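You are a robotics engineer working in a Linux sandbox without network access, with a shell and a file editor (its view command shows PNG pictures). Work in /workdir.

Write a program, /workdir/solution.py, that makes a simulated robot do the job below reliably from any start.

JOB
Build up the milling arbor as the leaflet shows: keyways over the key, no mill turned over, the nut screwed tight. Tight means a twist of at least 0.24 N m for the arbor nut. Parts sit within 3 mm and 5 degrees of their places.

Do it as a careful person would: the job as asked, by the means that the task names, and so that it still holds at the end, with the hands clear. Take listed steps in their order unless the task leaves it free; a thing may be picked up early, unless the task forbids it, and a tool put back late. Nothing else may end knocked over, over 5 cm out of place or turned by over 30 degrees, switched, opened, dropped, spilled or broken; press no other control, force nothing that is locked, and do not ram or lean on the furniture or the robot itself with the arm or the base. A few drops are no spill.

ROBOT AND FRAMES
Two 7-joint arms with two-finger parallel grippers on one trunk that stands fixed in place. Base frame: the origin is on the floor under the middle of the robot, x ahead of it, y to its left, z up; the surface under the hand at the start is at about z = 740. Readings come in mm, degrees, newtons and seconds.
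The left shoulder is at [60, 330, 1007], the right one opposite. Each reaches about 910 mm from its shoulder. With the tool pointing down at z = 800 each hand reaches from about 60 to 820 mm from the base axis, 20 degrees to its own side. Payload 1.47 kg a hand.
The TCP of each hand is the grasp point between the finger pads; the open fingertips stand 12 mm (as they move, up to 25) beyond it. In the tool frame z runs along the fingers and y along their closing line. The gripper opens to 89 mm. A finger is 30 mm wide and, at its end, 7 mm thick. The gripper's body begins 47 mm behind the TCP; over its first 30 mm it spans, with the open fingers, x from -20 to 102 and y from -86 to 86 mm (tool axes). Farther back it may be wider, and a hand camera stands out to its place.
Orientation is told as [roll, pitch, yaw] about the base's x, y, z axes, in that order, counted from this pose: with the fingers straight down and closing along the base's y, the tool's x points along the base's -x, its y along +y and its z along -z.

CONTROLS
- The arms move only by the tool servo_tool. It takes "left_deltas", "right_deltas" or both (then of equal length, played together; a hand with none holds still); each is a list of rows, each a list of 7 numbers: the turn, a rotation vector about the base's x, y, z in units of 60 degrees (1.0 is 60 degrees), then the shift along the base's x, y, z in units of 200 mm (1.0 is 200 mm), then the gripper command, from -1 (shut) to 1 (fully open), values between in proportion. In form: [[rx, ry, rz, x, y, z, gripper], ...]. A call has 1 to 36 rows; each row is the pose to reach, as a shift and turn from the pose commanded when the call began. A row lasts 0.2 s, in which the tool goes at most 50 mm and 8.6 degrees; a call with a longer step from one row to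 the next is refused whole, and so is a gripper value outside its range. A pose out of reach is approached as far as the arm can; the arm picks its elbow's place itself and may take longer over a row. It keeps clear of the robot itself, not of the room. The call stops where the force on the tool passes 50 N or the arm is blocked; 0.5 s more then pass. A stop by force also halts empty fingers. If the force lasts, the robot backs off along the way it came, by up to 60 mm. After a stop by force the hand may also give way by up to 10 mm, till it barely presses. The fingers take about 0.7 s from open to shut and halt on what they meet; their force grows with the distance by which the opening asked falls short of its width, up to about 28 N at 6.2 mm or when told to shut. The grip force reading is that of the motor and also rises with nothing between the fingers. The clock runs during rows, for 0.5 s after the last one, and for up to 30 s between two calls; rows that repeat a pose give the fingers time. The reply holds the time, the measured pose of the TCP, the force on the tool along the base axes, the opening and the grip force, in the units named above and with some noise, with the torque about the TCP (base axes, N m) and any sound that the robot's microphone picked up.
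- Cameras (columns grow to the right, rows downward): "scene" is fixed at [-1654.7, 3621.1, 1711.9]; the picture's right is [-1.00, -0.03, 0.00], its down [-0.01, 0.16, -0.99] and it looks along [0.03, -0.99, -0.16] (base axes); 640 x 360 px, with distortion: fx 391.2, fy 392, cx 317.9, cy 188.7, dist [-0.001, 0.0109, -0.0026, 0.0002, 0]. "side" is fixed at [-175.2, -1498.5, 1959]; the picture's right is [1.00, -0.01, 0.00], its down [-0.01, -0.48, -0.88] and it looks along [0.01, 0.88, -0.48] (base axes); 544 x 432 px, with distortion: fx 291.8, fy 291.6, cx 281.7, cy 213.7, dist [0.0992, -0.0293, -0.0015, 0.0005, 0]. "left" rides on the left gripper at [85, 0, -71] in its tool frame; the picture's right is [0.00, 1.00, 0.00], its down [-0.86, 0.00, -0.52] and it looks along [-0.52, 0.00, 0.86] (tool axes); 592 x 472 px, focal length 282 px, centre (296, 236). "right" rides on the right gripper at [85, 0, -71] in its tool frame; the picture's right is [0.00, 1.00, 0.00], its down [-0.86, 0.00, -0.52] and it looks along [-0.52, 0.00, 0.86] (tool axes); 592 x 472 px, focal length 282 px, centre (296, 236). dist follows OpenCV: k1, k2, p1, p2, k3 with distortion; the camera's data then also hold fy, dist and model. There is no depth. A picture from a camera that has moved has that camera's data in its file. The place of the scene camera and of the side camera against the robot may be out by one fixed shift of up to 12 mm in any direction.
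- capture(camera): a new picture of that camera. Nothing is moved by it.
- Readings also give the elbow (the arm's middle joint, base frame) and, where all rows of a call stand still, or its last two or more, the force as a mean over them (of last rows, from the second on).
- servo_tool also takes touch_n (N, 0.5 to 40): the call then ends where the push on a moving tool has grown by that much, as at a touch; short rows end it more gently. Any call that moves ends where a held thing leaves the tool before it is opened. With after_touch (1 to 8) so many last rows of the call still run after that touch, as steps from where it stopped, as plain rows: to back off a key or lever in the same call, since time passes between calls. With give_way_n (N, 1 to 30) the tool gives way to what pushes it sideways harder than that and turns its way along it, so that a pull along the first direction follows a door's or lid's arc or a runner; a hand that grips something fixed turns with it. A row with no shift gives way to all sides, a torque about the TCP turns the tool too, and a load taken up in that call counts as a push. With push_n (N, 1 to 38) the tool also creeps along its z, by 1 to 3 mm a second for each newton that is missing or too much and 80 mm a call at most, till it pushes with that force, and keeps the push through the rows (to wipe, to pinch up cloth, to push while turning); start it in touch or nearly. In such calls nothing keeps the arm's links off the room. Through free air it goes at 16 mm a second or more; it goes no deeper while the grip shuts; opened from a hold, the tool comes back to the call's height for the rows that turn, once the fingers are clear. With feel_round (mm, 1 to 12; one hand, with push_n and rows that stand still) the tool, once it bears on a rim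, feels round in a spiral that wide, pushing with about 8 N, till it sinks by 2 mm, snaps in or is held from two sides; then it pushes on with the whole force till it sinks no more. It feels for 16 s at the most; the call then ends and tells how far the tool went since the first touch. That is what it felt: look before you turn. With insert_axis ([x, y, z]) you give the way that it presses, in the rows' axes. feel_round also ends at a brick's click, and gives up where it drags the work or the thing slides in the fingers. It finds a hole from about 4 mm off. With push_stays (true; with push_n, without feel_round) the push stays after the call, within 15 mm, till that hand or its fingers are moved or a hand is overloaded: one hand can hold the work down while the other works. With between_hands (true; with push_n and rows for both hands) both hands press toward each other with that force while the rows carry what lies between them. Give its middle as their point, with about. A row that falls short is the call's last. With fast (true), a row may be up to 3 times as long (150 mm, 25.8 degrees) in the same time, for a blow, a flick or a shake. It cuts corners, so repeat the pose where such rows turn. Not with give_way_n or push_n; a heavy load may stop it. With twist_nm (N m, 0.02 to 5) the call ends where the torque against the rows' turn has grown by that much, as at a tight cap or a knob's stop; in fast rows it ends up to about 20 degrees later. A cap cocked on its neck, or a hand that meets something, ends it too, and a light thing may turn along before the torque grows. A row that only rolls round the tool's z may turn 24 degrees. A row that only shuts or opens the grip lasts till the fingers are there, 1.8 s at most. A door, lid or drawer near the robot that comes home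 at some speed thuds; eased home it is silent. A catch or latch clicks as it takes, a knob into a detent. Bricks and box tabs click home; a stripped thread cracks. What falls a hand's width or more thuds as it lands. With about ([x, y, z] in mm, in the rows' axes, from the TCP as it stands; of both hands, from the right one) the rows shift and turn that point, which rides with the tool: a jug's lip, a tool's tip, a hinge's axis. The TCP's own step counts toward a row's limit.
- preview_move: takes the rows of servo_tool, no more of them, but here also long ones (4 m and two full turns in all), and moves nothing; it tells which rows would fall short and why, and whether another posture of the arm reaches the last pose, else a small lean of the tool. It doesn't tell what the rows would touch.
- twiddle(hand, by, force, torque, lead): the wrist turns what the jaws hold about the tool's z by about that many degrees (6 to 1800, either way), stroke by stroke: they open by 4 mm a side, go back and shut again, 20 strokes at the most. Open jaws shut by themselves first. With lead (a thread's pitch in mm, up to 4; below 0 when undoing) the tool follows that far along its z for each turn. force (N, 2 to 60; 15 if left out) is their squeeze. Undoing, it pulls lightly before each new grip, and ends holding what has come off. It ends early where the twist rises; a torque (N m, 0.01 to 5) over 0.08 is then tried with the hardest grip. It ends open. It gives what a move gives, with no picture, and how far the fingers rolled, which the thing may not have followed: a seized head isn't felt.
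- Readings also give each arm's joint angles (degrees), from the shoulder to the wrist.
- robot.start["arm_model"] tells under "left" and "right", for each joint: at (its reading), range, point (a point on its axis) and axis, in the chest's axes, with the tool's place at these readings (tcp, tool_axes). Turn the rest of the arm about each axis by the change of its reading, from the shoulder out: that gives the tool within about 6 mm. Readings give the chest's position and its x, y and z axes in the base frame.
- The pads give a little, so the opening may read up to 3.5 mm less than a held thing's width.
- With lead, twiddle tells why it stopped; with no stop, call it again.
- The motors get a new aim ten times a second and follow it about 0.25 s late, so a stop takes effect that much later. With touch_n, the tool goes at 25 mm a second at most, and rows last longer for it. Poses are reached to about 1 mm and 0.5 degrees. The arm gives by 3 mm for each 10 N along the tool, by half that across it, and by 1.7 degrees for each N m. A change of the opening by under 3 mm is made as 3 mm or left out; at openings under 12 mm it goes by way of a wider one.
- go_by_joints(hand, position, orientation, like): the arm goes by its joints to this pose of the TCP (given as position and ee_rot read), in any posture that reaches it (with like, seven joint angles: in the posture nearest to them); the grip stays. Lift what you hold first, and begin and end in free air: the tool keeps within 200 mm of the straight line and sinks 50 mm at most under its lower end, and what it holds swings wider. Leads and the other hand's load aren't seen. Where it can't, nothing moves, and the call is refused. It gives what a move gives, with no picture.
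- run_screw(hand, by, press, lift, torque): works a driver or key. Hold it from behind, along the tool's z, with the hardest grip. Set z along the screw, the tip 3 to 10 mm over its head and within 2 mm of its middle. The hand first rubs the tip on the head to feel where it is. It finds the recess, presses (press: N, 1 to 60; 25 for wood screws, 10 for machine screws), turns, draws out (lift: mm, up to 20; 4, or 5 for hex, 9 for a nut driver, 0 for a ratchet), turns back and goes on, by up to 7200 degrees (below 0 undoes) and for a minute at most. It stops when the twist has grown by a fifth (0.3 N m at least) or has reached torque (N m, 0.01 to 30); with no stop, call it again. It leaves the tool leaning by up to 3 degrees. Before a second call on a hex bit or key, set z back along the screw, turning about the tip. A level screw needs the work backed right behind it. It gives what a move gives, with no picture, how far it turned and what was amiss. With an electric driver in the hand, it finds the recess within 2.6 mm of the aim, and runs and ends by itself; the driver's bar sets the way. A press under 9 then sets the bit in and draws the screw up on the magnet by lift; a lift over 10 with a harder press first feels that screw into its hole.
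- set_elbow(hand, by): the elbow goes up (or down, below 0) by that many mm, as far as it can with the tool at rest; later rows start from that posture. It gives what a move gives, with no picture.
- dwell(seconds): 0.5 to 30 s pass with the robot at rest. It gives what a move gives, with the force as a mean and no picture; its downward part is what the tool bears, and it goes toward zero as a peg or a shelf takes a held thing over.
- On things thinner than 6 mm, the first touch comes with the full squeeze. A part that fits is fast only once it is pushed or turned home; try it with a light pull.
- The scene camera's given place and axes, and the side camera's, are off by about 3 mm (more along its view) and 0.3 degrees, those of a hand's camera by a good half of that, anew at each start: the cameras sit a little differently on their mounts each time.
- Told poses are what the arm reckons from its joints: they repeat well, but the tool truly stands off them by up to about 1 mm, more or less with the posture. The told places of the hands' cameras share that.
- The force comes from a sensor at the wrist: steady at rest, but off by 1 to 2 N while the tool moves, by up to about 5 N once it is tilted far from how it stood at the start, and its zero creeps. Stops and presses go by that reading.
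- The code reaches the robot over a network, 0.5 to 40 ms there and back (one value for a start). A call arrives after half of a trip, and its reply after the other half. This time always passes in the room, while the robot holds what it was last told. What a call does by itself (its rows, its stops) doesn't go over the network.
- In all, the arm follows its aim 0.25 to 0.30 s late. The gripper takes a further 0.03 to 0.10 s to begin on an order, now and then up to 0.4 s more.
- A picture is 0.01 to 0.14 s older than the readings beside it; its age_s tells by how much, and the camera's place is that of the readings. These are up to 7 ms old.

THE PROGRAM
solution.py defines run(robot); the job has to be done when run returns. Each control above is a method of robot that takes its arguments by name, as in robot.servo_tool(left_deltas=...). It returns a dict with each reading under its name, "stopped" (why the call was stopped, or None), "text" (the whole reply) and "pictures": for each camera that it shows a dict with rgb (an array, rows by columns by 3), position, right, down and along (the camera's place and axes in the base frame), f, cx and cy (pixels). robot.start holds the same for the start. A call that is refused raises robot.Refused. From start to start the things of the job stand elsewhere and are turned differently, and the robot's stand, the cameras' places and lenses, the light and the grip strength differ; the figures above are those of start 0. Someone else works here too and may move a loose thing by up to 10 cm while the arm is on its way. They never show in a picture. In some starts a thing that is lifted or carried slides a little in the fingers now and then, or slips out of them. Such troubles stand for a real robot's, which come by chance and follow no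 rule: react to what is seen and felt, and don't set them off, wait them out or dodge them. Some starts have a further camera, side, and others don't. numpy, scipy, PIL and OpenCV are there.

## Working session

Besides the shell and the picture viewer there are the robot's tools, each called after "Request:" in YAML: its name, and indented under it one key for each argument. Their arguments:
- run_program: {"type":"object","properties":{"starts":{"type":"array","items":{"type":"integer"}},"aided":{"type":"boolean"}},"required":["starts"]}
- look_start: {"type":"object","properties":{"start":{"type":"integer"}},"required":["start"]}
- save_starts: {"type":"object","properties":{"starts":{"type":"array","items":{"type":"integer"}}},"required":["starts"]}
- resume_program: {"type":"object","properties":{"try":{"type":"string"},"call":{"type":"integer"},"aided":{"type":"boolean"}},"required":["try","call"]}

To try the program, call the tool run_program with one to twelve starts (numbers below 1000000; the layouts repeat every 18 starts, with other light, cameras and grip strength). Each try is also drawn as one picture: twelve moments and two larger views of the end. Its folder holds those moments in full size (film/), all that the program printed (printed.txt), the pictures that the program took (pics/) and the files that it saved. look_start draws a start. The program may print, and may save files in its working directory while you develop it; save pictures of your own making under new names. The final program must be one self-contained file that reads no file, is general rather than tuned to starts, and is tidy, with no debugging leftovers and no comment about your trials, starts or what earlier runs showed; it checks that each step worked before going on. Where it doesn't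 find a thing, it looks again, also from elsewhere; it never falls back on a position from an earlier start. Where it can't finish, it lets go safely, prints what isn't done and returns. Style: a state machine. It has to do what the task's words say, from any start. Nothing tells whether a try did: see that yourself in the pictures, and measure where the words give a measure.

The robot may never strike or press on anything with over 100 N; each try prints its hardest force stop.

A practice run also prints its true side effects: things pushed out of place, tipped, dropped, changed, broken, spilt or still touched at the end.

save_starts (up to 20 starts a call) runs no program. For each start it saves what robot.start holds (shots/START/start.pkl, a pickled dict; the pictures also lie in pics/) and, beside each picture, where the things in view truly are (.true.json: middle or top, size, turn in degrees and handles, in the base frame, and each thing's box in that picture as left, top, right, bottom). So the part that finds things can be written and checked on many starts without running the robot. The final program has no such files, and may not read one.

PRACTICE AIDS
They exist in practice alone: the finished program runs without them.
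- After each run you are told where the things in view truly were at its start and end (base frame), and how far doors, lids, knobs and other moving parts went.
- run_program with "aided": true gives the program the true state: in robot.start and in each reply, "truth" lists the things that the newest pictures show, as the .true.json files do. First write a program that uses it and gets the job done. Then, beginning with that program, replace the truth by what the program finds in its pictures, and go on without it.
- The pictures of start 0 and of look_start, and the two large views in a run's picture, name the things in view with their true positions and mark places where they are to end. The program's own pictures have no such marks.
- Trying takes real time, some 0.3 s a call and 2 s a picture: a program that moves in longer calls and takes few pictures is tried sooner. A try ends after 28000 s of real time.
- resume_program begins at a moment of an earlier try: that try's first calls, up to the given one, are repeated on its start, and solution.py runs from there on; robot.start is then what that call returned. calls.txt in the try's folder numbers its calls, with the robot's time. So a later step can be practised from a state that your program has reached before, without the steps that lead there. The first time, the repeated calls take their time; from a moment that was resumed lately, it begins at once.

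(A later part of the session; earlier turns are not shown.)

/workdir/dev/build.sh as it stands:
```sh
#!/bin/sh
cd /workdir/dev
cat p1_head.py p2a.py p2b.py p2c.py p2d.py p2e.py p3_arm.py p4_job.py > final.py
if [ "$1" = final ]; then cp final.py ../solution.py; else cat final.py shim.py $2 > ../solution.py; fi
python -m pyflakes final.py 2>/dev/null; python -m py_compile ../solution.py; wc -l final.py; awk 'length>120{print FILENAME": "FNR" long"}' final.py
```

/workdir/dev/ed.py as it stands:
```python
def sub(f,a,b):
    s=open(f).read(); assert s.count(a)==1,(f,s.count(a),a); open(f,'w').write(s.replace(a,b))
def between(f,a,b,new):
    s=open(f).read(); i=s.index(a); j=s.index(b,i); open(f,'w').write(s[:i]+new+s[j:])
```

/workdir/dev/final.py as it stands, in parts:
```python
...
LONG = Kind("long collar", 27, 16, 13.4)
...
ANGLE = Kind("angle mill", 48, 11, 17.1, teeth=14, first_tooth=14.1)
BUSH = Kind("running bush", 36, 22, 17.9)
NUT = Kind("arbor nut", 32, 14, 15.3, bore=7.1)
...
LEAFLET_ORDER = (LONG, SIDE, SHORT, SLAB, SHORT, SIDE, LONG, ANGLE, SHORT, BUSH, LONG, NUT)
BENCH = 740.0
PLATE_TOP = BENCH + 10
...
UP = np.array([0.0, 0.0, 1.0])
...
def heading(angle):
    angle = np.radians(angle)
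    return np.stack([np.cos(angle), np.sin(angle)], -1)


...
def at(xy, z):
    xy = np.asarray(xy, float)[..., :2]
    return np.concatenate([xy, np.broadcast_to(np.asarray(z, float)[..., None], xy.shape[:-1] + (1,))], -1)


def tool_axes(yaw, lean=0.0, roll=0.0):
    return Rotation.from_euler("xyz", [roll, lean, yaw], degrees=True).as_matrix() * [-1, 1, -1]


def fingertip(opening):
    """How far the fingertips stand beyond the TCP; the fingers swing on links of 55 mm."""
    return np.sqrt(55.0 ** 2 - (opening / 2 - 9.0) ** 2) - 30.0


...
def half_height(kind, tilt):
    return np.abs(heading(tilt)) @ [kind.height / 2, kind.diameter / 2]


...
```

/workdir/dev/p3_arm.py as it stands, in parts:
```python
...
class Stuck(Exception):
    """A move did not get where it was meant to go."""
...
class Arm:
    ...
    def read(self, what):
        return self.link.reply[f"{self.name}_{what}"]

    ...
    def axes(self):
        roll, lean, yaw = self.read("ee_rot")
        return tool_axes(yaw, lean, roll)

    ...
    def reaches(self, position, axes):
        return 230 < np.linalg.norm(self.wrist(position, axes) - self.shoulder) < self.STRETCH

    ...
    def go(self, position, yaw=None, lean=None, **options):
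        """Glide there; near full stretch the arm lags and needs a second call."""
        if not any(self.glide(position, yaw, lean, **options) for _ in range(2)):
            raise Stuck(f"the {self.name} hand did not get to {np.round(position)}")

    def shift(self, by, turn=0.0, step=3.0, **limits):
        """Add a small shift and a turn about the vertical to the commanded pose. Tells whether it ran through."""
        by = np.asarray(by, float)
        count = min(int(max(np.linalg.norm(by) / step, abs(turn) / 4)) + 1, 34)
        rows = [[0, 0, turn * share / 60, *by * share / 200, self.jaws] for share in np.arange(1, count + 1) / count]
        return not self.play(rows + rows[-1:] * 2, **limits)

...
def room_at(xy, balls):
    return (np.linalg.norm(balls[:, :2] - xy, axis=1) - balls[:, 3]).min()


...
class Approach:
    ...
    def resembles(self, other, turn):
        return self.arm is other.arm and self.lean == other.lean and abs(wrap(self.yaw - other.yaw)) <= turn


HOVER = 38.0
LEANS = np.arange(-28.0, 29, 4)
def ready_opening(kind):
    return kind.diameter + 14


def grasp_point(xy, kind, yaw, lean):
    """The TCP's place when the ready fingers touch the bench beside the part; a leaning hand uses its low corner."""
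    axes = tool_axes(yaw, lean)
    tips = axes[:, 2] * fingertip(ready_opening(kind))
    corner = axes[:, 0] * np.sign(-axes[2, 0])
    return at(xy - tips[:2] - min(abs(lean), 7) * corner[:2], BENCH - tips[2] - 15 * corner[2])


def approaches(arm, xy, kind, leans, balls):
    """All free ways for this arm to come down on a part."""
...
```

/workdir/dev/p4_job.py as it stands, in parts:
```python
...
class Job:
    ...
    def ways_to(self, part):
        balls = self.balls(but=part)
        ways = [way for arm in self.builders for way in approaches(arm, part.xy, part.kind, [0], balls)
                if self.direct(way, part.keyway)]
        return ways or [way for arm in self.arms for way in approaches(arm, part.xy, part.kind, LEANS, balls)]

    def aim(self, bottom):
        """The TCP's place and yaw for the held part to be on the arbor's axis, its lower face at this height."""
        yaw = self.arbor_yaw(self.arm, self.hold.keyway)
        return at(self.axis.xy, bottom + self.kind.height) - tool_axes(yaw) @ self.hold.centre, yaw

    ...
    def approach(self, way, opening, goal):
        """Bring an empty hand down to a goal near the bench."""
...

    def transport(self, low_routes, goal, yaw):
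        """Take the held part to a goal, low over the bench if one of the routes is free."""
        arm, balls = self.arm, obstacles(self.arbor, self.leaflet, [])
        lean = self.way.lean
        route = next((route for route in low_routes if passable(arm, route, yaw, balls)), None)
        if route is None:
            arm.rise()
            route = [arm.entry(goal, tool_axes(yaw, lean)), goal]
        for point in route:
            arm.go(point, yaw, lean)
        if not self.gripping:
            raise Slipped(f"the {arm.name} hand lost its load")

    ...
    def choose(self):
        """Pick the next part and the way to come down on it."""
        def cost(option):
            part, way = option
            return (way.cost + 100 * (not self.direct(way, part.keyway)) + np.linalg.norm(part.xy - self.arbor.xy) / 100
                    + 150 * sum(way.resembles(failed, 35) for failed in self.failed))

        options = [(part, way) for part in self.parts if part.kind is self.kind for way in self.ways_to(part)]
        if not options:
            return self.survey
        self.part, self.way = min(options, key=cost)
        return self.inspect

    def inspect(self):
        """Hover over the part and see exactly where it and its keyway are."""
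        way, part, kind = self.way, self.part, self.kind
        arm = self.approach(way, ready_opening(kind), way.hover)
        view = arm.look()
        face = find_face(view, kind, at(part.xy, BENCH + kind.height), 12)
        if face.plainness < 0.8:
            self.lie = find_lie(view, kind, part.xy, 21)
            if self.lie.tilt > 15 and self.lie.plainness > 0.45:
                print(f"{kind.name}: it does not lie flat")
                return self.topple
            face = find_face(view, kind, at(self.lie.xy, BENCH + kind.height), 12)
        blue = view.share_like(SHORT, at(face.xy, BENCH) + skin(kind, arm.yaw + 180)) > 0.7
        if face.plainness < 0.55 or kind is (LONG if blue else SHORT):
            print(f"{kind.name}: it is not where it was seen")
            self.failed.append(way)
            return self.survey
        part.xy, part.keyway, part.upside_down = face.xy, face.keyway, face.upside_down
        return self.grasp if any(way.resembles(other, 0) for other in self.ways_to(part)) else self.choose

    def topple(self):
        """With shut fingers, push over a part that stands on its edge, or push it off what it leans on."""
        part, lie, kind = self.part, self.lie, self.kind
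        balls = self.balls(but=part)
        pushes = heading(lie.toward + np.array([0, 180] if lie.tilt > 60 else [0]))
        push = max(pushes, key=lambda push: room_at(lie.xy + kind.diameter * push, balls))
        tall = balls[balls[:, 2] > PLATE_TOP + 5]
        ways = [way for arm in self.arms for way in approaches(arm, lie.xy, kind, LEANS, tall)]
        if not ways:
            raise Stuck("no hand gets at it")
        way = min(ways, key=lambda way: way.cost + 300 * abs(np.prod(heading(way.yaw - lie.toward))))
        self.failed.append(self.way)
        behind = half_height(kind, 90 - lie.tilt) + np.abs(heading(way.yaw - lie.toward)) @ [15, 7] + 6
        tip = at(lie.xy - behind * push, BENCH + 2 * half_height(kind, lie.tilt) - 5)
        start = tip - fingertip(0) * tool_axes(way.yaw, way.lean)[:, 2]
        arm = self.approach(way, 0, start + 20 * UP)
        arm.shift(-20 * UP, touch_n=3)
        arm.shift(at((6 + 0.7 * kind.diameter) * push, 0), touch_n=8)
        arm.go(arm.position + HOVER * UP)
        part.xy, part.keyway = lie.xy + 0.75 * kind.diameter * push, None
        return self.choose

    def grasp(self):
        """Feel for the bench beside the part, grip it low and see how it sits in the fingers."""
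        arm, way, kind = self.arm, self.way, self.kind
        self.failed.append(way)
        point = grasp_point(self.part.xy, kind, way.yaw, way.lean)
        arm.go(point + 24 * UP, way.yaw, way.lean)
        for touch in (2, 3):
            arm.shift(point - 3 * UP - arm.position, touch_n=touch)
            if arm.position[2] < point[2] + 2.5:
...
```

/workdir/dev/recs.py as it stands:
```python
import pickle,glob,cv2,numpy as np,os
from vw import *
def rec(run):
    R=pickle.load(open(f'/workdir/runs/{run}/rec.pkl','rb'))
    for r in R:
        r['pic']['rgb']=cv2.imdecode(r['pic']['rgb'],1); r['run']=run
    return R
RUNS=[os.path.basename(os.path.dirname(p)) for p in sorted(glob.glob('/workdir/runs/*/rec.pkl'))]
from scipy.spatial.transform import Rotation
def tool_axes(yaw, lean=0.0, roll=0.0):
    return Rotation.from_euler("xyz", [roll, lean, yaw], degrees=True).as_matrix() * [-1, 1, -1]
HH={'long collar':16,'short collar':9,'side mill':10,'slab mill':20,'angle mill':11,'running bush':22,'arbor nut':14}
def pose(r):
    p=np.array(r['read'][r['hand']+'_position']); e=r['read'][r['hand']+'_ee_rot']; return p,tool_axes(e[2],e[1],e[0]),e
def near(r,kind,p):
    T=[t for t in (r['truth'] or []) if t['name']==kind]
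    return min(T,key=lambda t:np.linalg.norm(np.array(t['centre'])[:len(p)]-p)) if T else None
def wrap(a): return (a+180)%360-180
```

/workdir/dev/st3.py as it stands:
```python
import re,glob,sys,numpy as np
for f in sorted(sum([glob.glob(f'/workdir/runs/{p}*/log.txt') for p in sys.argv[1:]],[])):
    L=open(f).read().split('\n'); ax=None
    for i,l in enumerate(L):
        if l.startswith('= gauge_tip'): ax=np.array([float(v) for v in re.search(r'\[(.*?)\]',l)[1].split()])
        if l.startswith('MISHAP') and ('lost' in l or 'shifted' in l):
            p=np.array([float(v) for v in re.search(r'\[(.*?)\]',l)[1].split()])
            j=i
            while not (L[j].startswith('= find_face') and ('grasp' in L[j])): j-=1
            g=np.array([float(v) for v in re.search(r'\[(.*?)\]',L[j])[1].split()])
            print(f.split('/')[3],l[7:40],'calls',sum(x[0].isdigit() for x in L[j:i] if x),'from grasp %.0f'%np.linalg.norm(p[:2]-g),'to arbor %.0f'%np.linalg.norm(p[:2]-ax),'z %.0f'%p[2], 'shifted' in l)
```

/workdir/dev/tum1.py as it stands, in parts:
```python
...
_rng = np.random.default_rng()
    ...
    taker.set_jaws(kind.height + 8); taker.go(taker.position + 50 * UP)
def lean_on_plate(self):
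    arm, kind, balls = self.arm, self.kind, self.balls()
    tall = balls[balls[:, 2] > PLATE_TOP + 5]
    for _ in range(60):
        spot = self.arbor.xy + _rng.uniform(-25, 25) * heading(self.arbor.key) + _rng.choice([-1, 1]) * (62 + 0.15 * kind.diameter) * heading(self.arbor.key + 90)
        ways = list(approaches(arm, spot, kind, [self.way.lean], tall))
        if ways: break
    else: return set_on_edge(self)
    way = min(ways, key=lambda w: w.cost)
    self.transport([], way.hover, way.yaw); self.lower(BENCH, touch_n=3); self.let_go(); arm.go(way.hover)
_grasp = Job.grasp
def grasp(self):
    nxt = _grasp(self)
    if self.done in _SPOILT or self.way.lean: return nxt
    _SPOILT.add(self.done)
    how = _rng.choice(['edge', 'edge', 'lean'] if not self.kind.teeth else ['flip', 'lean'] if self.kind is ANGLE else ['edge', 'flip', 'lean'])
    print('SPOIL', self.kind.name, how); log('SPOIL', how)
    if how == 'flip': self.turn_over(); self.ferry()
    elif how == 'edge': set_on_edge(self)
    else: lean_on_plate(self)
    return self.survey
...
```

```bash
cd /workdir/dev; cat ed.py; python - <<'EOF'
s=open('p4_job.py').read()
old=s[s.index('    def topple(self):'):s.index('    def grasp(self):')]
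new='''    def topple(self):
        """With shut fingers, push over a part that stands on its edge, or push it off what it leans on."""
        part, lie, kind = self.part, self.lie, self.kind
        balls, on_edge = self.balls(but=part), lie.tilt > 60
        pushes = heading(lie.toward + np.array([0, 180] if on_edge else [0]))
        push = max(pushes, key=lambda push: room_at(lie.xy + kind.diameter * push, balls))
        tall = balls[balls[:, 2] > PLATE_TOP + 5]
        ways = [way for arm in self.arms for way in approaches(arm, lie.xy, kind, LEANS, tall)]
        if not ways:
            raise Stuck("no hand gets at it")
        way = min(ways, key=lambda way: way.cost + 300 * abs(np.prod(heading(way.yaw - lie.toward))))
        self.failed.append(self.way)
        behind = half_height(kind, 90 - lie.tilt) + np.abs(heading(way.yaw - lie.toward)) @ [15, 7] + 6
        tip = at(lie.xy - behind * push, BENCH + 2 * half_height(kind, lie.tilt) - (7 if on_edge else 5))
        start = tip - fingertip(0) * tool_axes(way.yaw, way.lean)[:, 2]
        stroke = (18 + 1.4 * kind.height) * at(push, 0.3) if on_edge else (6 + 0.7 * kind.diameter) * at(push, 0)
        arm = self.approach(way, 0, start + 20 * UP)
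        arm.shift(-20 * UP, touch_n=3)
        arm.shift(stroke, touch_n=8)            # rising, so that the fingers' friction helps to tip it
        arm.go(arm.position + HOVER * UP)
        part.xy, part.keyway = lie.xy + 0.75 * kind.diameter * push, None
        return self.choose

'''
open('p4_job.py','w').write(s.replace(old,new))
EOF
grep -n "STATE\|MISHAP\|^= \(parts\|way\)\|SPOIL" ../runs/024_start63/log.txt | cut -c1-330 | tail -32; cat ../runs/024_start63/printed.txt
```

```text
def sub(f,a,b):
    s=open(f).read(); assert s.count(a)==1,(f,s.count(a),a); open(f,'w').write(s.replace(a,b))
def between(f,a,b,new):
    s=open(f).read(); i=s.index(a); j=s.index(b,i); open(f,'w').write(s[:i]+new+s[j:])
839:STATE survey 5 side mill 
853:= parts Arbor(xy=array([590.09,  50.15]), key=180.2876706655087) Leaflet(right=array([750.5, -48.5]), left=array([750.5, 371.5])) [('side ', 614.0, -26.0), ('long ', 462.0, 386.0), ('angle', 608.0, -90.0), ('short', 638.0, 394.0), ('runni', 518.0, -298.0), ('long ', 677.0, 102.0), ('arbor', 593.0, 289.0)]
854:STATE choose 5 side mill 
855:= way [ 615.59 -176.54] -53.36025550905083 right right -130.0 0 0.0
856:STATE survey 5 side mill 
870:= parts Arbor(xy=array([590.09,  50.15]), key=180.2876706655087) Leaflet(right=array([750.5, -48.5]), left=array([750.5, 371.5])) [('side ', 614.0, -26.0), ('long ', 462.0, 386.0), ('angle', 608.0, -89.0), ('short', 636.0, 394.0), ('runni', 518.0, -298.0), ('long ', 677.0, 102.0), ('arbor', 594.0, 289.0)]
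871:STATE choose 5 side mill 
872:= way [ 615.59 -176.54] -53.36025550905083 left right -130.0 0 0.0
873:STATE survey 5 side mill 
887:= parts Arbor(xy=array([590.09,  50.15]), key=180.2876706655087) Leaflet(right=array([750.5, -48.5]), left=array([750.5, 371.5])) [('side ', 614.0, -26.0), ('long ', 677.0, 102.0), ('angle', 608.0, -90.0), ('short', 636.0, 394.0), ('runni', 518.0, -298.0), ('long ', 462.0, 388.0), ('arbor', 593.0, 289.0)]
888:STATE choose 5 side mill 
889:= way [ 615.59 -176.54] -53.36025550905083 right right -130.0 0 0.0
890:STATE survey 5 side mill 
904:= parts Arbor(xy=array([590.09,  50.15]), key=180.2876706655087) Leaflet(right=array([750.5, -48.5]), left=array([750.5, 371.5])) [('side ', 614.0, -26.0), ('long ', 677.0, 102.0), ('angle', 608.0, -89.0), ('short', 636.0, 394.0), ('runni', 518.0, -298.0), ('long ', 464.0, 386.0), ('arbor', 593.0, 289.0)]
905:STATE choose 5 side mill 
906:= way [ 615.59 -176.54] -53.36025550905083 left right -130.0 0 0.0
907:STATE survey 5 side mill 
921:= parts Arbor(xy=array([590.09,  50.15]), key=180.2876706655087) Leaflet(right=array([750.5, -48.5]), left=array([750.5, 371.5])) [('side ', 614.0, -26.0), ('long ', 462.0, 386.0), ('angle', 608.0, -89.0), ('short', 638.0, 394.0), ('runni', 518.0, -299.0), ('long ', 677.0, 103.0), ('arbor', 593.0, 289.0)]
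922:STATE choose 5 side mill 
923:= way [ 615.59 -176.54] -53.36025550905083 right right -130.0 0 0.0
924:STATE survey 5 side mill 
938:= parts Arbor(xy=array([590.09,  50.15]), key=180.2876706655087) Leaflet(right=array([750.5, -48.5]), left=array([750.5, 371.5])) [('side ', 614.0, -26.0), ('long ', 677.0, 102.0), ('angle', 606.0, -89.0), ('short', 638.0, 394.0), ('runni', 518.0, -299.0), ('long ', 462.0, 386.0), ('arbor', 593.0, 289.0)]
939:STATE choose 5 side mill 
940:= way [ 615.59 -176.54] -53.36025550905083 left right -130.0 0 0.0
941:STATE survey 5 side mill 
955:= parts Arbor(xy=array([590.09,  50.15]), key=180.2876706655087) Leaflet(right=array([750.5, -48.5]), left=array([750.5, 371.5])) [('side ', 614.0, -26.0), ('long ', 677.0, 102.0), ('angle', 608.0, -90.0), ('short', 636.0, 394.0), ('runni', 518.0, -298.0), ('long ', 462.0, 386.0), ('arbor', 593.0, 289.0)]
956:STATE choose 5 side mill 
957:= way [ 615.59 -176.54] -53.36025550905083 right right -130.0 0 0.0
958:STATE survey 5 side mill 
972:= parts Arbor(xy=array([590.09,  50.15]), key=180.2876706655087) Leaflet(right=array([750.5, -50. ]), left=array([750.5, 370. ])) [('side ', 614.0, -26.0), ('long ', 677.0, 102.0), ('angle', 608.0, -90.0), ('short', 638.0, 394.0), ('runni', 518.0, -298.0), ('long ', 464.0, 386.0), ('arbor', 593.0, 289.0)]
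973:STATE give_up 5 side mill 
974:STATE clear_hands 5 side mill 
SPOIL long collar edge
long collar: the left hand lost its load
SPOIL side mill edge
side mill: the left hand lost its load
side mill: the left hand lost its load
side mill: the left hand lost its load
SPOIL short collar edge
short collar: the left hand lost its load
short collar: the left hand lost its load
SPOIL slab mill lean
slab mill: it does not lie flat
SPOIL short collar edge
short collar: the left hand lost its load
side mill: it does not lie flat
SPOIL side mill lean
Not done: side mill, long collar, angle mill, short collar, running bush, long collar, arbor nut
```

```bash
cd /workdir/dev; grep -n "STATE\|MISHAP\|^= \(parts\|way\)\|SPOIL" ../runs/024_start64/log.txt | cut -c1-330 | tail -28; cat ../runs/024_start64/printed.txt; cat vw.py
```

```text
961:STATE survey 7 angle mill 
975:= parts Arbor(xy=array([590.47, 100.55]), key=180.0080023975552) Leaflet(right=array([736.84, -65.12]), left=array([806.16, 349.12])) [('angle', 568.0, 31.0), ('short', 682.0, 109.0), ('runni', 776.0, -150.0), ('long ', 640.0, 487.0), ('arbor', 554.0, 206.0)]
976:STATE choose 7 angle mill 
977:= way [ 654.69 -155.49] 106.18645054264141 right right -180.0 0.0 0.0
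978:STATE survey 7 angle mill 
992:= parts Arbor(xy=array([590.47, 100.55]), key=180.0080023975552) Leaflet(right=array([736.84, -63.62]), left=array([806.16, 350.62])) [('angle', 568.0, 31.0), ('short', 683.0, 110.0), ('runni', 774.0, -150.0), ('long ', 640.0, 484.0), ('arbor', 554.0, 208.0)]
993:STATE choose 7 angle mill 
994:= way [ 654.69 -155.49] 106.18645054264141 left right -180.0 0.0 0.0
995:STATE survey 7 angle mill 
1009:= parts Arbor(xy=array([590.47, 100.55]), key=180.0080023975552) Leaflet(right=array([736.84, -69.62]), left=array([806.16, 344.62])) [('angle', 568.0, 31.0), ('short', 683.0, 109.0), ('runni', 770.0, -149.0), ('long ', 641.0, 484.0), ('arbor', 556.0, 206.0)]
1010:STATE choose 7 angle mill 
1011:= way [ 654.69 -155.49] 106.18645054264141 right right -180.0 0.0 0.0
1012:STATE survey 7 angle mill 
1026:= parts Arbor(xy=array([590.47, 100.55]), key=180.0080023975552) Leaflet(right=array([736.84, -68.12]), left=array([806.16, 346.12])) [('angle', 569.0, 31.0), ('short', 683.0, 109.0), ('runni', 774.0, -149.0), ('long ', 641.0, 484.0), ('arbor', 554.0, 206.0)]
1027:STATE choose 7 angle mill 
1028:= way [ 654.69 -155.49] 106.18645054264141 left right -180.0 0.0 0.0
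1029:STATE survey 7 angle mill 
1043:= parts Arbor(xy=array([590.47, 100.55]), key=180.0080023975552) Leaflet(right=array([736.84, -65.12]), left=array([806.16, 349.12])) [('angle', 569.0, 31.0), ('short', 683.0, 109.0), ('runni', 770.0, -148.0), ('long ', 640.0, 484.0), ('arbor', 554.0, 206.0)]
1044:STATE choose 7 angle mill 
1045:= way [ 654.69 -155.49] 106.18645054264141 right right -180.0 0.0 0.0
1046:STATE survey 7 angle mill 
1060:= parts Arbor(xy=array([590.47, 100.55]), key=180.0080023975552) Leaflet(right=array([736.84, -68.12]), left=array([806.16, 346.12])) [('angle', 569.0, 31.0), ('short', 683.0, 109.0), ('runni', 776.0, -150.0), ('long ', 641.0, 486.0), ('arbor', 554.0, 206.0)]
1061:STATE choose 7 angle mill 
1062:= way [ 654.69 -155.49] 106.18645054264141 left right -180.0 0.0 0.0
1063:STATE survey 7 angle mill 
1077:= parts Arbor(xy=array([590.47, 100.55]), key=180.0080023975552) Leaflet(right=array([736.84, -68.12]), left=array([806.16, 346.12])) [('angle', 569.0, 31.0), ('short', 683.0, 110.0), ('runni', 776.0, -150.0), ('long ', 640.0, 486.0), ('arbor', 556.0, 206.0)]
1078:STATE give_up 7 angle mill 
1079:STATE clear_hands 7 angle mill 
SPOIL long collar edge
SPOIL side mill edge
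SPOIL short collar edge
SPOIL slab mill flip
SPOIL short collar lean
short collar: it does not lie flat
side mill: it does not lie flat
SPOIL side mill flip
SPOIL long collar lean
SPOIL angle mill lean
Not done: angle mill, short collar, running bush, long collar, arbor nut
import pickle,cv2,numpy as np
def load(run,n):
    return pickle.load(open(f'/workdir/runs/{run}/{n}.pkl','rb'))
def up(pic): return pic['rgb'][::-1,::-1,::-1].copy()
def big(im,k): return cv2.resize(im,None,fx=k,fy=k,interpolation=cv2.INTER_CUBIC)
def grid(ims,c):
    h=max(i.shape[0] for i in ims); w=max(i.shape[1] for i in ims)
    ims=[cv2.copyMakeBorder(i,0,h-i.shape[0],0,w-i.shape[1],cv2.BORDER_CONSTANT) for i in ims]
    while len(ims)%c: ims.append(np.zeros_like(ims[0]))
    return np.vstack([np.hstack(ims[i:i+c]) for i in range(0,len(ims),c)])
def save(n,im): cv2.imwrite(f'/workdir/view/{n}.png',im)
def project(pic,P):
    d=np.asarray(P,float)-np.asarray(pic['position'],float)
    z=d@np.asarray(pic['along']); return np.stack([pic['cx']+pic['f']*(d@np.asarray(pic['right']))/z, pic['cy']+pic['f']*(d@np.asarray(pic['down']))/z],-1)
def warp(pic,o,u,v,nu,nv,interp=cv2.INTER_CUBIC):
    a,b=np.meshgrid(np.arange(nu),np.arange(nv))
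    P=np.asarray(o,float)+a[...,None]*np.asarray(u,float)+b[...,None]*np.asarray(v,float)
    q=project(pic,P).astype(np.float32)
    return cv2.remap(pic['rgb'][...,::-1].copy(),q[...,0]-0.5,q[...,1]-0.5,interp)
def gam(im,g=0.6): return (255*(im/255.)**g).astype(np.uint8)
```

```bash
cd /workdir/dev; python st3.py 019 020 021 022 023 024
```

```text
019_start48 ferry slab mill the left hand los calls 4 from grasp 148 to arbor 154 z 922 False
019_start50 carry long collar the left hand l calls 2 from grasp 112 to arbor 240 z 805 False
019_start50 grasp long collar the left hand l calls 1 from grasp 0 to arbor 361 z 805 False
020_start51 carry side mill the left hand los calls 2 from grasp 54 to arbor 182 z 802 False
020_start51 carry long collar the right hand  calls 3 from grasp 29 to arbor 110 z 924 False
020_start52 ferry angle mill the left hand lo calls 4 from grasp 205 to arbor 149 z 800 False
020_start54 carry slab mill the left hand los calls 2 from grasp 1 to arbor 158 z 925 False
020_start54 carry short collar the left hand  calls 2 from grasp 12 to arbor 205 z 804 False
020_start54 carry side mill the right hand lo calls 2 from grasp 70 to arbor 150 z 802 False
020_start55 grasp running bush the left hand  calls 1 from grasp 1 to arbor 116 z 803 False
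020_start56 carry slab mill the right hand lo calls 3 from grasp 161 to arbor 170 z 984 False
020_start56 carry slab mill the left hand los calls 3 from grasp 97 to arbor 111 z 964 False
020_start56 carry slab mill the right hand lo calls 2 from grasp 1 to arbor 110 z 803 False
020_start56 grasp side mill the right hand lo calls 1 from grasp 1 to arbor 138 z 801 False
020_start56 carry side mill the right hand lo calls 2 from grasp 44 to arbor 114 z 959 False
020_start56 carry running bush the right hand calls 3 from grasp 304 to arbor 110 z 983 False
020_start57 carry long collar the left hand l calls 2 from grasp 1 to arbor 151 z 1028 False
020_start57 carry short collar the left hand  calls 2 from grasp 49 to arbor 227 z 804 False
020_start58 carry short collar the right hand calls 2 from grasp 232 to arbor 140 z 804 False
020_start58 carry long collar the right hand  calls 4 from grasp 171 to arbor 2 z 981 False
020_start58 carry angle mill the right hand l calls 2 from grasp 76 to arbor 207 z 801 False
020_start58 grasp angle mill the right hand l calls 1 from grasp 1 to arbor 228 z 801 False
020_start60 grasp long collar the left hand l calls 1 from grasp 0 to arbor 204 z 804 False
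020_start60 carry short collar the left hand  calls 3 from grasp 43 to arbor 140 z 984 False
020_start60 carry short collar the left hand  calls 3 from grasp 0 to arbor 140 z 948 False
020_start60 carry slab mill the left hand los calls 2 from grasp 41 to arbor 246 z 803 False
020_start60 carry angle mill the left hand lo calls 5 from grasp 61 to arbor 57 z 979 False
020_start60 carry short collar the left hand  calls 3 from grasp 84 to arbor 110 z 933 False
020_start60 carry arbor nut the left hand los calls 3 from grasp 286 to arbor 141 z 984 False
022_start51 grasp arbor nut the left hand los calls 1 from grasp 7 to arbor 188 z 808 False
022_start55 ferry side mill the left hand los calls 14 from grasp 142 to arbor 257 z 798 False
024_start63 carry side mill the left hand los calls 2 from grasp 20 to arbor 179 z 802 False
024_start63 grasp side mill the left hand los calls 1 from grasp 1 to arbor 187 z 802 False
024_start63 carry side mill the left hand los calls 3 from grasp 60 to arbor 140 z 916 False
024_start63 carry short collar the left hand  calls 2 from grasp 22 to arbor 171 z 804 False
024_start63 carry short collar the left hand  calls 2 from grasp 27 to arbor 217 z 804 False
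024_start63 carry short collar the left hand  calls 2 from grasp 119 to arbor 156 z 804 False
```

```bash
cd /workdir/dev; python - <<'EOF'
from ed import *
f='p4_job.py'
sub(f,'''    def aim(self, bottom):''','''    def ways_over(self, xy):
        """Approaches for a hand that stays above the plate and the loose parts."""
        balls = self.balls()
        tall = balls[balls[:, 2] > PLATE_TOP + 5]
        return [way for arm in self.arms for way in approaches(arm, xy, self.kind, LEANS, tall)]

    def aim(self, bottom):''')
sub(f,'''    def transport(self''','''    def poke(self, way, tip, stroke, **options):
        """Come down with shut fingers until their tip is at this point or touches something, and make a stroke."""
        start = tip - fingertip(0) * tool_axes(way.yaw, way.lean)[:, 2]
        arm = self.approach(way, 0, start + 25 * UP)
        arm.shift(-25 * UP, touch_n=3)
        arm.shift(stroke, **options)
        arm.go(arm.position + HOVER * UP)

    def transport(self''')
sub(f,'''        options = [(part, way) for part in self.parts if part.kind is self.kind for way in self.ways_to(part)]
''','''        parts = [part for part in self.parts if part.kind is self.kind]
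        options = ([(part, way) for part in parts for way in self.ways_to(part)]
                   or [(part, way) for part in parts for way in self.ways_over(part.xy)])
''')
sub(f,'''        return self.grasp if any(way.resembles(other, 0) for other in self.ways_to(part)) else self.choose
''','''        ways = self.ways_to(part)
        if not ways:
            print(f"{kind.name}: the fingers have no room beside it")
            return self.drag
        return self.grasp if any(way.resembles(other, 0) for other in ways) else self.choose
''')
between(f,'    def topple(self):','    def grasp(self):','''    def topple(self):
        """Push over a part that stands on its edge, or push it off what it leans on."""
        part, lie, kind = self.part, self.lie, self.kind
        balls, on_edge = self.balls(but=part), lie.tilt > 60
        pushes = heading(lie.toward + np.array([0, 180] if on_edge else [0]))
        push = max(pushes, key=lambda push: room_at(lie.xy + kind.diameter * push, balls))
        way = min(self.ways_over(lie.xy) or [self.way],
                  key=lambda way: way.cost + 300 * abs(np.prod(heading(way.yaw - lie.toward))))
        self.failed.append(self.way)
        behind = half_height(kind, 90 - lie.tilt) + np.abs(heading(way.yaw - lie.toward)) @ [15, 7] + 6
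        tip = at(lie.xy - behind * push, BENCH + 2 * half_height(kind, lie.tilt) - (7 if on_edge else 5))
        rising = (18 + 1.4 * kind.height) * at(push, 0.3)       # so that the fingers' friction helps to tip it
        self.poke(way, tip, rising if on_edge else at((6 + 0.7 * kind.diameter) * push, 0), touch_n=8)
        part.xy, part.keyway = lie.xy + 0.75 * kind.diameter * push, None
        return self.choose

    def drag(self):
        """Press on a part that lies on the plate or close to something, and draw it into the open."""
        part, way, balls = self.part, self.way, self.balls(but=self.part)
        strokes = [stroke for stroke in 60 * heading(np.arange(0, 360, 20))
                   if way.arm.reaches(way.hover + at(stroke, 0), tool_axes(way.yaw, way.lean))]
        stroke = max(strokes, key=lambda stroke: sum(room_at(part.xy + share * stroke, balls) for share in (0.3, 1)))
        self.failed.append(way)
        tip = at(part.xy, BENCH + self.kind.height - 3) - 15 * low_corner(tool_axes(way.yaw, way.lean))
        self.poke(way, tip, at(stroke, 0), push_n=4)
        part.xy, part.keyway = part.xy + stroke, None
        return self.choose

''')
f='p3_arm.py'
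sub(f,'''def grasp_point(''','''def low_corner(axes):
    """The direction from the middle of a fingertip to its lower corner."""
    return axes[:, 0] * np.sign(-axes[2, 0])


def grasp_point(''')
sub(f,'''    tips = axes[:, 2] * fingertip(ready_opening(kind))
    corner = axes[:, 0] * np.sign(-axes[2, 0])
''','''    tips, corner = axes[:, 2] * fingertip(ready_opening(kind)), low_corner(axes)
''')
EOF
python - <<'EOF'
s=open('/workdir/dev/tum1.py').read()
s=s.replace("def lean_on_plate(self):","def lean_on_plate(self, off=None):")
s=s.replace("(62 + 0.15 * kind.diameter)","(off or 62 + 0.15 * kind.diameter)")
s=s.replace("""    how = _rng.choice(['edge', 'edge', 'lean'] if not self.kind.teeth else ['flip', 'lean'] if self.kind is ANGLE else ['edge', 'flip', 'lean'])""",
"""    how = _rng.choice(['edge', 'edge', 'edge', 'on'] if self.kind in (LONG, BUSH, NUT) else ['on', 'lean', 'beside'])""")
s=s.replace("    else: lean_on_plate(self)","    elif how == 'on': lean_on_plate(self, 52)\n    elif how == 'beside': lean_on_plate(self, 64 + self.kind.diameter / 2)\n    else: lean_on_plate(self)")
s=s.replace("approaches(arm, spot, kind, [self.way.lean], tall)","approaches(arm, spot, kind, LEANS, tall)")
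s=s.replace("    self.transport([], way.hover, way.yaw); self.lower","    self.way = way; self.transport([], way.hover, way.yaw); self.lower")
open('/workdir/dev/tum2.py','w').write(s)
EOF
./build.sh dev tum2.py; python -c "
import numpy as np
from scipy.spatial.transform import Rotation
print([ (Rotation.from_euler('xyz',[0,0.0,y],degrees=True).as_matrix()*[-1,1,-1])[2,0] for y in range(-180,180,30)])"
```

```text
1469 final.py
[np.float64(0.0), np.float64(0.0), np.float64(0.0), np.float64(0.0), np.float64(0.0), np.float64(0.0), np.float64(-0.0), np.float64(-0.0), np.float64(-0.0), np.float64(-0.0), np.float64(-0.0), np.float64(-0.0)]
```

Request:
run_program:
  starts: [66,67,68,69]
  aided: true

```text
start 66: the program ran to its end; ended at 771 s after 424 calls; force stops 1, the hardest at 67 N; side effects: none; picture: runs/029_start66/film.png
truly, at the start (base frame, mm): long collar middle [654.0, 338.0, 748.0], turned -99.0 degrees; side mill middle [555.0, 66.0, 745.0], turned 17.0 degrees; short collar middle [713.0, 228.0, 744.0], turned -14.0 degrees; slab mill middle [709.0, -7.0, 750.0], turned 151.0 degrees; short collar middle [709.0, 311.0, 744.0], turned -177.0 degrees; side mill middle [505.0, -216.0, 745.0], turned 178.0 degrees; long collar middle [499.0, 255.0, 748.0], turned 11.0 degrees; angle mill middle [561.0, -121.0, 745.0], turned -16.0 degrees; short collar middle [478.0, 365.0, 744.0], turned -143.0 degrees; running bush middle [691.0, -243.0, 751.0], turned 69.0 degrees; long collar middle [679.0, 415.0, 748.0], turned -142.0 degrees; arbor nut middle [607.0, 255.0, 747.0], turned -99.0 degrees
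truly, at the end (base frame, mm): side mill middle [588.0, 20.0, 745.0], turned 66.0 degrees; short collar middle [637.0, 23.0, 744.0], turned -134.0 degrees; slab mill middle [653.0, 27.0, 760.0], turned 60.0 degrees; short collar middle [640.0, 100.0, 816.0], turned -90.0 degrees; side mill middle [640.0, 100.0, 807.0], turned -90.0 degrees; angle mill middle [561.0, -121.0, 745.0], turned -16.0 degrees; short collar middle [478.0, 365.0, 744.0], turned -143.0 degrees; running bush middle [691.0, -243.0, 751.0], turned 69.0 degrees; long collar middle [679.0, 415.0, 748.0], turned -142.0 degrees; arbor nut middle [607.0, 255.0, 747.0], turned -99.0 degrees; cover nut middle [620.0, -580.0, 747.0], turned 90.0 degrees
SPOIL long collar edge
SPOIL side mill on
SPOIL short collar beside
SPOIL slab mill lean
slab mill: it does not lie flat
slab mill: the right hand did not get to [617.  71. 815.]
slab mill: it does not lie flat
slab mill: the right hand was stopped: stopped in row 2 (right hand): the force on the tool passed its limit at 67 N (the readings are from after the stop); the commanded pose is now the measured one
slab mill: it does not lie flat
slab mill: it does not lie flat
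slab mill: it does not lie flat
slab mill: it does not lie flat
Not done: slab mill, short collar, side mill, long collar, angle mill, short collar, running bush, long collar, arbor nut

start 67: the program ran to its end; ended at 1821 s after 1038 calls; force stops 0; side effects: none; picture: runs/029_start67/film.png
truly, at the start (base frame, mm): long collar middle [417.0, 58.0, 748.0], turned -11.0 degrees; side mill middle [483.0, -52.0, 745.0], turned -145.0 degrees; short collar middle [634.0, 314.0, 744.0], turned 46.0 degrees; slab mill middle [477.0, 172.0, 750.0], turned -156.0 degrees; short collar middle [488.0, 247.0, 744.0], turned 70.0 degrees; side mill middle [686.0, -167.0, 745.0], turned -155.0 degrees; long collar middle [674.0, 122.0, 748.0], turned -10.0 degrees; angle mill middle [620.0, -85.0, 745.0], turned -173.0 degrees; short collar middle [444.0, 508.0, 744.0], turned 93.0 degrees; running bush middle [522.0, 88.0, 751.0], turned -158.0 degrees; long collar middle [591.0, 483.0, 748.0], turned 70.0 degrees; arbor nut middle [565.0, 394.0, 747.0], turned -6.0 degrees
truly, at the end (base frame, mm): long collar middle [590.0, 103.0, 758.0], turned 27.0 degrees; side mill middle [590.0, 150.0, 807.0], turned -90.0 degrees; slab mill middle [590.0, 150.0, 831.0], turned -91.0 degrees; side mill middle [590.0, 150.0, 855.0], turned -90.0 degrees; long collar middle [590.0, 150.0, 868.0], turned 88.0 degrees; angle mill middle [593.0, 215.0, 757.0], turned -83.0 degrees; running bush middle [519.0, 87.0, 751.0], turned -158.0 degrees; arbor nut middle [565.0, 394.0, 747.0], turned -6.0 degrees; cover nut middle [570.0, -530.0, 747.0], turned 90.0 degrees; wear plate middle [560.0, -660.0, 759.0], turned -90.0 degrees; cover nut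 middle [640.0, -530.0, 747.0], turned 90.0 degrees; plate rest middle [560.0, -660.0, 748.0], turned -90.0 degrees
long collar: it does not lie flat
long collar: it does not lie flat
long collar: it is not where it was seen
SPOIL long collar on
SPOIL side mill beside
SPOIL short collar on
SPOIL slab mill on
slab mill: it does not lie flat
slab mill: it does not lie flat
slab mill: it does not lie flat
SPOIL short collar beside
short collar: the fingers have no room beside it
SPOIL side mill on
side mill: it does not lie flat
side mill: it does not lie flat
side mill: it does not lie flat
side mill: it does not lie flat
side mill: it does not lie flat
side mill: it is not where it was seen
SPOIL long collar edge
SPOIL angle mill lean
Not done: angle mill, short collar, running bush, long collar, arbor nut

start 68: the program ran to its end; ended at 1218 s after 586 calls; force stops 0; side effects: none; picture: runs/029_start68/film.png
truly, at the start (base frame, mm): long collar middle [713.0, 281.0, 748.0], turned 139.0 degrees; side mill middle [556.0, -431.0, 745.0], turned -22.0 degrees; short collar middle [730.0, 131.0, 744.0], turned -30.0 degrees; slab mill middle [717.0, -412.0, 750.0], turned -163.0 degrees; short collar middle [671.0, 19.0, 744.0], turned -101.0 degrees; side mill middle [376.0, -250.0, 745.0], turned 108.0 degrees; long collar middle [688.0, -44.0, 748.0], turned 172.0 degrees; angle mill middle [596.0, -221.0, 745.0], turned -99.0 degrees; short collar middle [588.0, 65.0, 744.0], turned 36.0 degrees; running bush middle [500.0, -181.0, 751.0], turned -36.0 degrees; long collar middle [378.0, 244.0, 748.0], turned 39.0 degrees; arbor nut middle [468.0, -31.0, 747.0], turned -152.0 degrees
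truly, at the end (base frame, mm): short collar middle [554.0, 6.0, 752.0], turned -111.0 degrees; side mill middle [606.0, 46.0, 745.0], turned 177.0 degrees; short collar middle [568.0, 30.0, 744.0], turned -135.0 degrees; long collar middle [378.0, 244.0, 748.0], turned 39.0 degrees
SPOIL long collar edge
long collar: it does not lie flat
long collar: it does not lie flat
long collar: it does not lie flat
long collar: it does not lie flat
long collar: it does not lie flat
long collar: it does not lie flat
SPOIL side mill beside
SPOIL short collar on
short collar: the left hand lost its load
SPOIL slab mill on
slab mill: it does not lie flat
slab mill: it does not lie flat
slab mill: it does not lie flat
slab mill: it does not lie flat
slab mill: it does not lie flat
short collar: the fingers have no room beside it
SPOIL short collar lean
short collar: it does not lie flat
short collar: it does not lie flat
short collar: it does not lie flat
short collar: the fingers have no room beside it
short collar: it does not lie flat
short collar: it does not lie flat
short collar: it does not lie flat
short collar: it does not lie flat
Not done: short collar, side mill, long collar, angle mill, short collar, running bush, long collar, arbor nut

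start 69: the program ran to its end; ended at 1279 s after 658 calls; force stops 0; side effects: none; picture: runs/029_start69/film.png
truly, at the start (base frame, mm): long collar middle [357.0, 216.0, 748.0], turned -130.0 degrees; side mill middle [437.0, 176.0, 745.0], turned 3.0 degrees; short collar middle [465.0, 42.0, 744.0], turned 1.0 degrees; slab mill middle [668.0, 36.0, 750.0], turned 88.0 degrees; short collar middle [585.0, 367.0, 744.0], turned -93.0 degrees; side mill middle [702.0, -46.0, 745.0], turned -28.0 degrees; long collar middle [587.0, 118.0, 748.0], turned -158.0 degrees; angle mill middle [418.0, -86.0, 745.0], turned -29.0 degrees; short collar middle [587.0, -148.0, 744.0], turned 71.0 degrees; running bush middle [639.0, -351.0, 751.0], turned -26.0 degrees; long collar middle [641.0, 148.0, 748.0], turned 103.0 degrees; arbor nut middle [728.0, 63.0, 747.0], turned -49.0 degrees
truly, at the end (base frame, mm): 
SPOIL long collar edge
long collar: it does not lie flat
SPOIL side mill lean
side mill: the right hand lost its load
side mill: the right hand lost its load
side mill: the right hand lost its load
SPOIL short collar beside
short collar: the left hand lost its load
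SPOIL slab mill lean
slab mill: it does not lie flat
slab mill: it does not lie flat
slab mill: it does not lie flat
SPOIL short collar on
short collar: the fingers have no room beside it
side mill: it does not lie flat
side mill: it does not lie flat
side mill: it does not lie flat
side mill: it does not lie flat
side mill: it does not lie flat
side mill: it does not lie flat
side mill: it is not where it was seen
side mill: the fingers have no room beside it
SPOIL side mill lean
side mill: the fingers have no room beside it
Not done: side mill, long collar, angle mill, short collar, running bush, long collar, arbor nut
```

```bash
cd /workdir/dev; for s in 66 68; do echo == $s; grep -n "STATE \(topple\|drag\)\|MISHAP\|^= \(way\|find_lie\)\|SPOIL" ../runs/029_start$s/log.txt | sed 's/find_lie inspect //; s/TRUE//' | cut -c1-170 | grep -v "STATE topple" | tail -48; done
```

```text
== 66
39:= way [498.5 253. ] None left left -180.0 0 0.0
54:SPOIL edge
88:= way [654.5 338.5] None left left 130.0 0 0.3
124:= way [552.5  64. ] None left left 20.0 0 2.1
139:SPOIL on
163:= way [ 506.  -216.5] None right left -170.0 0 0.0
203:= way [710.  227.5] None left left -150.0 0 0.0
218:SPOIL beside
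242:= way [707. 310.] None right left -180.0 0 0.0
282:= way [711.5  -9.5] None left right -180.0 4.0 8.0
291:= way [711.33  -6.49] 61.37124483387129 right right -150.0 4.0 15.6
298:= slab mill [710.34  -5.8 ] tilt 0 toward 191 pl 0.48  ([709.0, -7.0, 750.0], 'kw', 61.0, 'tilt', 0)
316:= way [502.21 -28.21] 62.07708907761233 right left -180.0 0 0.0
332:SPOIL lean
373:= way [650.  31.] None left right 100.0 -16.0 43.9
380:= slab mill [638.94  42.38] tilt 20 toward 304 pl 0.59  ([642.0, 35.0, 764.0], 'kw', -40.0, 'tilt', 15)
386:MISHAP topple slab mill the right hand did not get to [617.  71. 815.] [618.1  66.  825.4] 
424:= way [650.  31.] None right right 100.0 -20.0 46.3
430:= slab mill [638.7   43.93] tilt 22 toward 298 pl 0.60  ([642.0, 35.0, 764.0], 'kw', -40.0, 'tilt', 15)
436:MISHAP topple slab mill the right hand was stopped: stopped in row 2 (right hand): the force on the tool passed its limit at 67 N (the readings are from after the sto
473:= way [648.5  31. ] None right right 100.0 -12.0 48.8
479:= slab mill [637.91  43.81] tilt 88 toward 11 pl 0.62  ([642.0, 35.0, 764.0], 'kw', -40.0, 'tilt', 15)
488:= way [668.8   49.96] None right right 110.0 -24.0 75.6
495:= slab mill [651.27  63.31] tilt 89 toward 31 pl 0.54  ([647.0, 36.0, 764.0], 'kw', -39.0, 'tilt', 15)
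504:= way [678.39  79.35] None right right 110.0 -24.0 75.6
539:= way [654.5  31. ] None right right 100.0 -8.0 56.3
545:= slab mill [644.05  43.41] tilt 87 toward 12 pl 0.64  ([647.0, 36.0, 764.0], 'kw', -39.0, 'tilt', 15)
554:= way [674.88  49.88] None right right 110.0 -28.0 72.1
561:= slab mill [660.85  71.1 ] tilt 24 toward 125 pl 0.57  ([658.0, 30.0, 760.0], 'kw', -36.0, 'tilt', 2)
== 68
287:SPOIL beside
311:= way [ 557.  -429.5] None right right -180.0 0 0.0
348:= way [729.5 130. ] None right left 10.0 0 11.3
364:SPOIL on
389:= way [669.5  19. ] None right left -170.0 0 14.8
396:= short collar [671.74  19.14] tilt 0 toward 7 pl 0.66  ([671.0, 19.0, 744.0], 'kw', 169.0, 'tilt', 0)
406:MISHAP grasp short collar the left hand lost its load [672.   19.5 803.8] bottom 778.0
426:= way [671.  19.] None right left -170.0 0 14.5
433:= short collar [671.63  19.62] tilt 0 toward 174 pl 0.67  ([671.0, 19.0, 744.0], 'kw', 170.0, 'tilt', 0)
466:= way [ 723.5 -413. ] None left right -180.0 0 0.0
482:SPOIL on
506:= way [560.   38.5] None left right -70.0 0.0 2.2
513:= slab mill [579.38  30.29] tilt 89 toward 208 pl 0.56  ([561.0, 35.0, 761.0], 'kw', -72.0, 'tilt', 90)
522:= way [551.64  15.37] None right left -60.0 0.0 38.0
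530:= slab mill [571.89   9.66] tilt 28 toward 272 pl 0.51  ([560.0, 34.0, 761.0], 'kw', -72.0, 'tilt', 90)
539:= way [572.87 -21.83] None left left -60.0 0.0 38.0
557:= way [557.   17.5] None right right -60.0 -12.0 36.6
563:= slab mill [579.21  25.41] tilt 89 toward 48 pl 0.54  ([554.0, 21.0, 761.0], 'kw', -73.0, 'tilt', 90)
572:= way [558.05   2.08] None right right -60.0 -20.0 57.6
579:= slab mill [569.92  20.85] tilt 27 toward 303 pl 0.47  ([549.0, 19.0, 761.0], 'kw', -73.0, 'tilt', 90)
588:= way [587.08  -5.57] None right right -60.0 -20.0 57.6
606:= way [542.   14.5] None left right -30.0 0.0 40.5
613:= slab mill [546.27  13.12] tilt 28 toward 158 pl 0.57  ([545.0, 11.0, 759.0], 'kw', -148.0, 'tilt', 32)
622:= way [517.16  25.16] None right left 170.0 0 10.4
630:= slab mill [532.51  16.34] tilt 0 toward 188 pl 0.49  ([532.0, 16.0, 750.0], 'kw', -141.0, 'tilt', 0)
633:= way [532.7   16.21] -141.18339608054663 left right -20.0 0 32.0
673:= way [585.5  67. ] None right left -120.0 0.0 0.0
681:= short collar [587.95  65.28] tilt 0 toward 6 pl 0.62  ([588.0, 65.0, 744.0], 'kw', -54.0, 'tilt', 0)
683:STATE drag 4 short collar 
691:= way [542.   104.19] None left left -180.0 0 0.0
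698:= short collar [548.33  97.78] tilt 0 toward 5 pl 0.67  ([548.0, 97.0, 744.0], 'kw', -54.0, 'tilt', 0)
708:SPOIL lean
732:= way [576.5  28. ] None right right -80.0 0.0 21.1
738:= short collar [587.18  48.6 ] tilt 87 toward 3 pl 0.65  ([576.0, 21.0, 753.0], 'kw', 92.0, 'tilt', 90)
748:= way [566.97  47.37] None left left -80.0 0.0 1.1
755:= short collar [586.23  45.68] tilt 88 toward 185 pl 0.61  ([576.0, 21.0, 753.0], 'kw', 92.0, 'tilt', 90)
764:= way [566.06  43.93] None left left 70.0 0.0 20.8
771:= short collar [576.62  21.41] tilt 90 toward 93 pl 0.70  ([576.0, 21.0, 753.0], 'kw', 92.0, 'tilt', 90)
780:= way [575.54  41.64] None left right -80.0 -4.0 9.9
788:STATE drag 4 short collar 
796:= way [521.03  67.67] None right left -180.0 0 0.0
804:= short collar [499.88  89.8 ] tilt 78 toward 90 pl 0.66  ([568.0, 30.0, 744.0], 'kw', 135.0, 'tilt', 180)
813:= way [499.88 110.05] None left left 110.0 0 0.0
820:= short collar [515.39 154.98] tilt 89 toward 5 pl 0.62  ([568.0, 30.0, 744.0], 'kw', 135.0, 'tilt', 180)
829:= way [495.23 153.07] None left right -180.0 0 0.0
837:= short collar [472.79 174.31] tilt 78 toward 91 pl 0.73  ([568.0, 30.0, 744.0], 'kw', 135.0, 'tilt', 180)
847:= way [473.06 154.06] None left right -140.0 0 0.0
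855:= short collar [440.72 170.51] tilt 90 toward 289 pl 0.73  ([568.0, 30.0, 744.0], 'kw', 135.0, 'tilt', 180)
```

```bash
cd /workdir/dev; cat > lie1.py <<'EOF'
import sys,re,pickle,glob
from final import *
from recs import rec,near as nearT
import vw
K={k.name:k for k in LEAFLET_ORDER}
def cases(pats):
    out=[]
    for f in sorted(sum([glob.glob(f'/workdir/runs/{p}*/log.txt') for p in pats],[])):
        run=f.split('/')[3]; L=open(f).read().split('\n'); R=None
        for i,l in enumerate(L):
            if l.startswith('= find_lie'):
                j=i
                while ' capture ' not in L[j]: j-=1
                R=R or rec(run); r=R[int(L[j].split()[-1])]
                kind=LEAFLET_ORDER[r['done']]
                from recs import pose
                p,ax,e=pose(r)
                out.append(dict(run=run,r=r,kind=kind,shift=ax@r['shift'],near=r['part'],t=nearT(r,kind.name,r['part']),line=l))
    return out
if __name__=='__main__':
    C=cases(['021','022','023','024','029']); pickle.dump(C,open('lies.pkl','wb')); print(len(C))
    for n,c in enumerate(C):
        t=c['t']; m=re.search(r'\[(.*?)\] tilt (\d+) toward (-?\d+) pl ([\d.]+)',c['line']); xy=np.array(m[1].split(),float)
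        err=np.linalg.norm(xy-t['centre'][:2]) if t else 99
        off=np.linalg.norm(c['near']-t['centre'][:2]) if t else 99
        tt=min(t['tilt'],180-t['tilt']) if t else -1
        if err>4 or abs(tt-int(m[2]))>12: print(n,c['run'],c['kind'].name,'err %.0f off %.0f'%(err,off),'tilt',m[2],tt,'pl',m[4],t and t['centre'][2])
EOF
python lie1.py
```

```text
93
7 024_start64 short collar err 4 off 5 tilt 90 90 pl 0.65 754.0
22 029_start66 slab mill err 8 off 9 tilt 20 15 pl 0.59 764.0
23 029_start66 slab mill err 10 off 9 tilt 22 15 pl 0.60 764.0
24 029_start66 slab mill err 10 off 8 tilt 88 15 pl 0.62 764.0
25 029_start66 slab mill err 28 off 26 tilt 89 15 pl 0.54 764.0
26 029_start66 slab mill err 8 off 9 tilt 87 15 pl 0.64 764.0
27 029_start66 slab mill err 41 off 26 tilt 24 2 pl 0.57 760.0
28 029_start67 long collar err 82 off 57 tilt 89 0 pl 0.49 748.0
29 029_start67 long collar err 77 off 67 tilt 89 0 pl 0.63 748.0
30 029_start67 long collar err 97 off 73 tilt 88 0 pl 0.44 748.0
35 029_start67 slab mill err 3 off 26 tilt 87 0 pl 0.43 750.0
41 029_start67 side mill err 7 off 36 tilt 15 0 pl 0.60 745.0
42 029_start67 side mill err 28 off 38 tilt 89 0 pl 0.47 745.0
43 029_start67 side mill err 35 off 55 tilt 89 0 pl 0.51 745.0
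44 029_start67 side mill err 52 off 70 tilt 89 0 pl 0.49 745.0
45 029_start67 side mill err 103 off 86 tilt 27 0 pl 0.33 745.0
55 029_start68 side mill err 99 off 99 tilt 2 -1 pl 0.54 None
56 029_start68 side mill err 99 off 99 tilt 0 -1 pl 0.54 None
59 029_start68 slab mill err 19 off 4 tilt 89 90 pl 0.56 761.0
60 029_start68 slab mill err 27 off 20 tilt 28 90 pl 0.51 761.0
61 029_start68 slab mill err 26 off 5 tilt 89 90 pl 0.54 761.0
62 029_start68 slab mill err 21 off 19 tilt 27 90 pl 0.47 761.0
67 029_start68 short collar err 30 off 7 tilt 87 90 pl 0.65 753.0
68 029_start68 short collar err 27 off 28 tilt 88 90 pl 0.61 753.0
70 029_start68 short collar err 91 off 60 tilt 78 0 pl 0.66 744.0
71 029_start68 short collar err 136 off 105 tilt 89 0 pl 0.62 744.0
72 029_start68 short collar err 173 off 143 tilt 78 0 pl 0.73 744.0
73 029_start68 short collar err 190 off 156 tilt 90 0 pl 0.73 744.0
74 029_start69 long collar err 64 off 80 tilt 77 0 pl 0.71 748.0
80 029_start69 slab mill err 5 off 3 tilt 87 0 pl 0.49 750.0
81 029_start69 slab mill err 12 off 29 tilt 88 0 pl 0.51 750.0
88 029_start69 side mill err 7 off 40 tilt 21 13 pl 0.56 751.0
89 029_start69 side mill err 28 off 32 tilt 88 13 pl 0.47 751.0
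91 029_start69 side mill err 38 off 38 tilt 89 13 pl 0.48 751.0
92 029_start69 side mill err 70 off 77 tilt 89 13 pl 0.36 751.0
```

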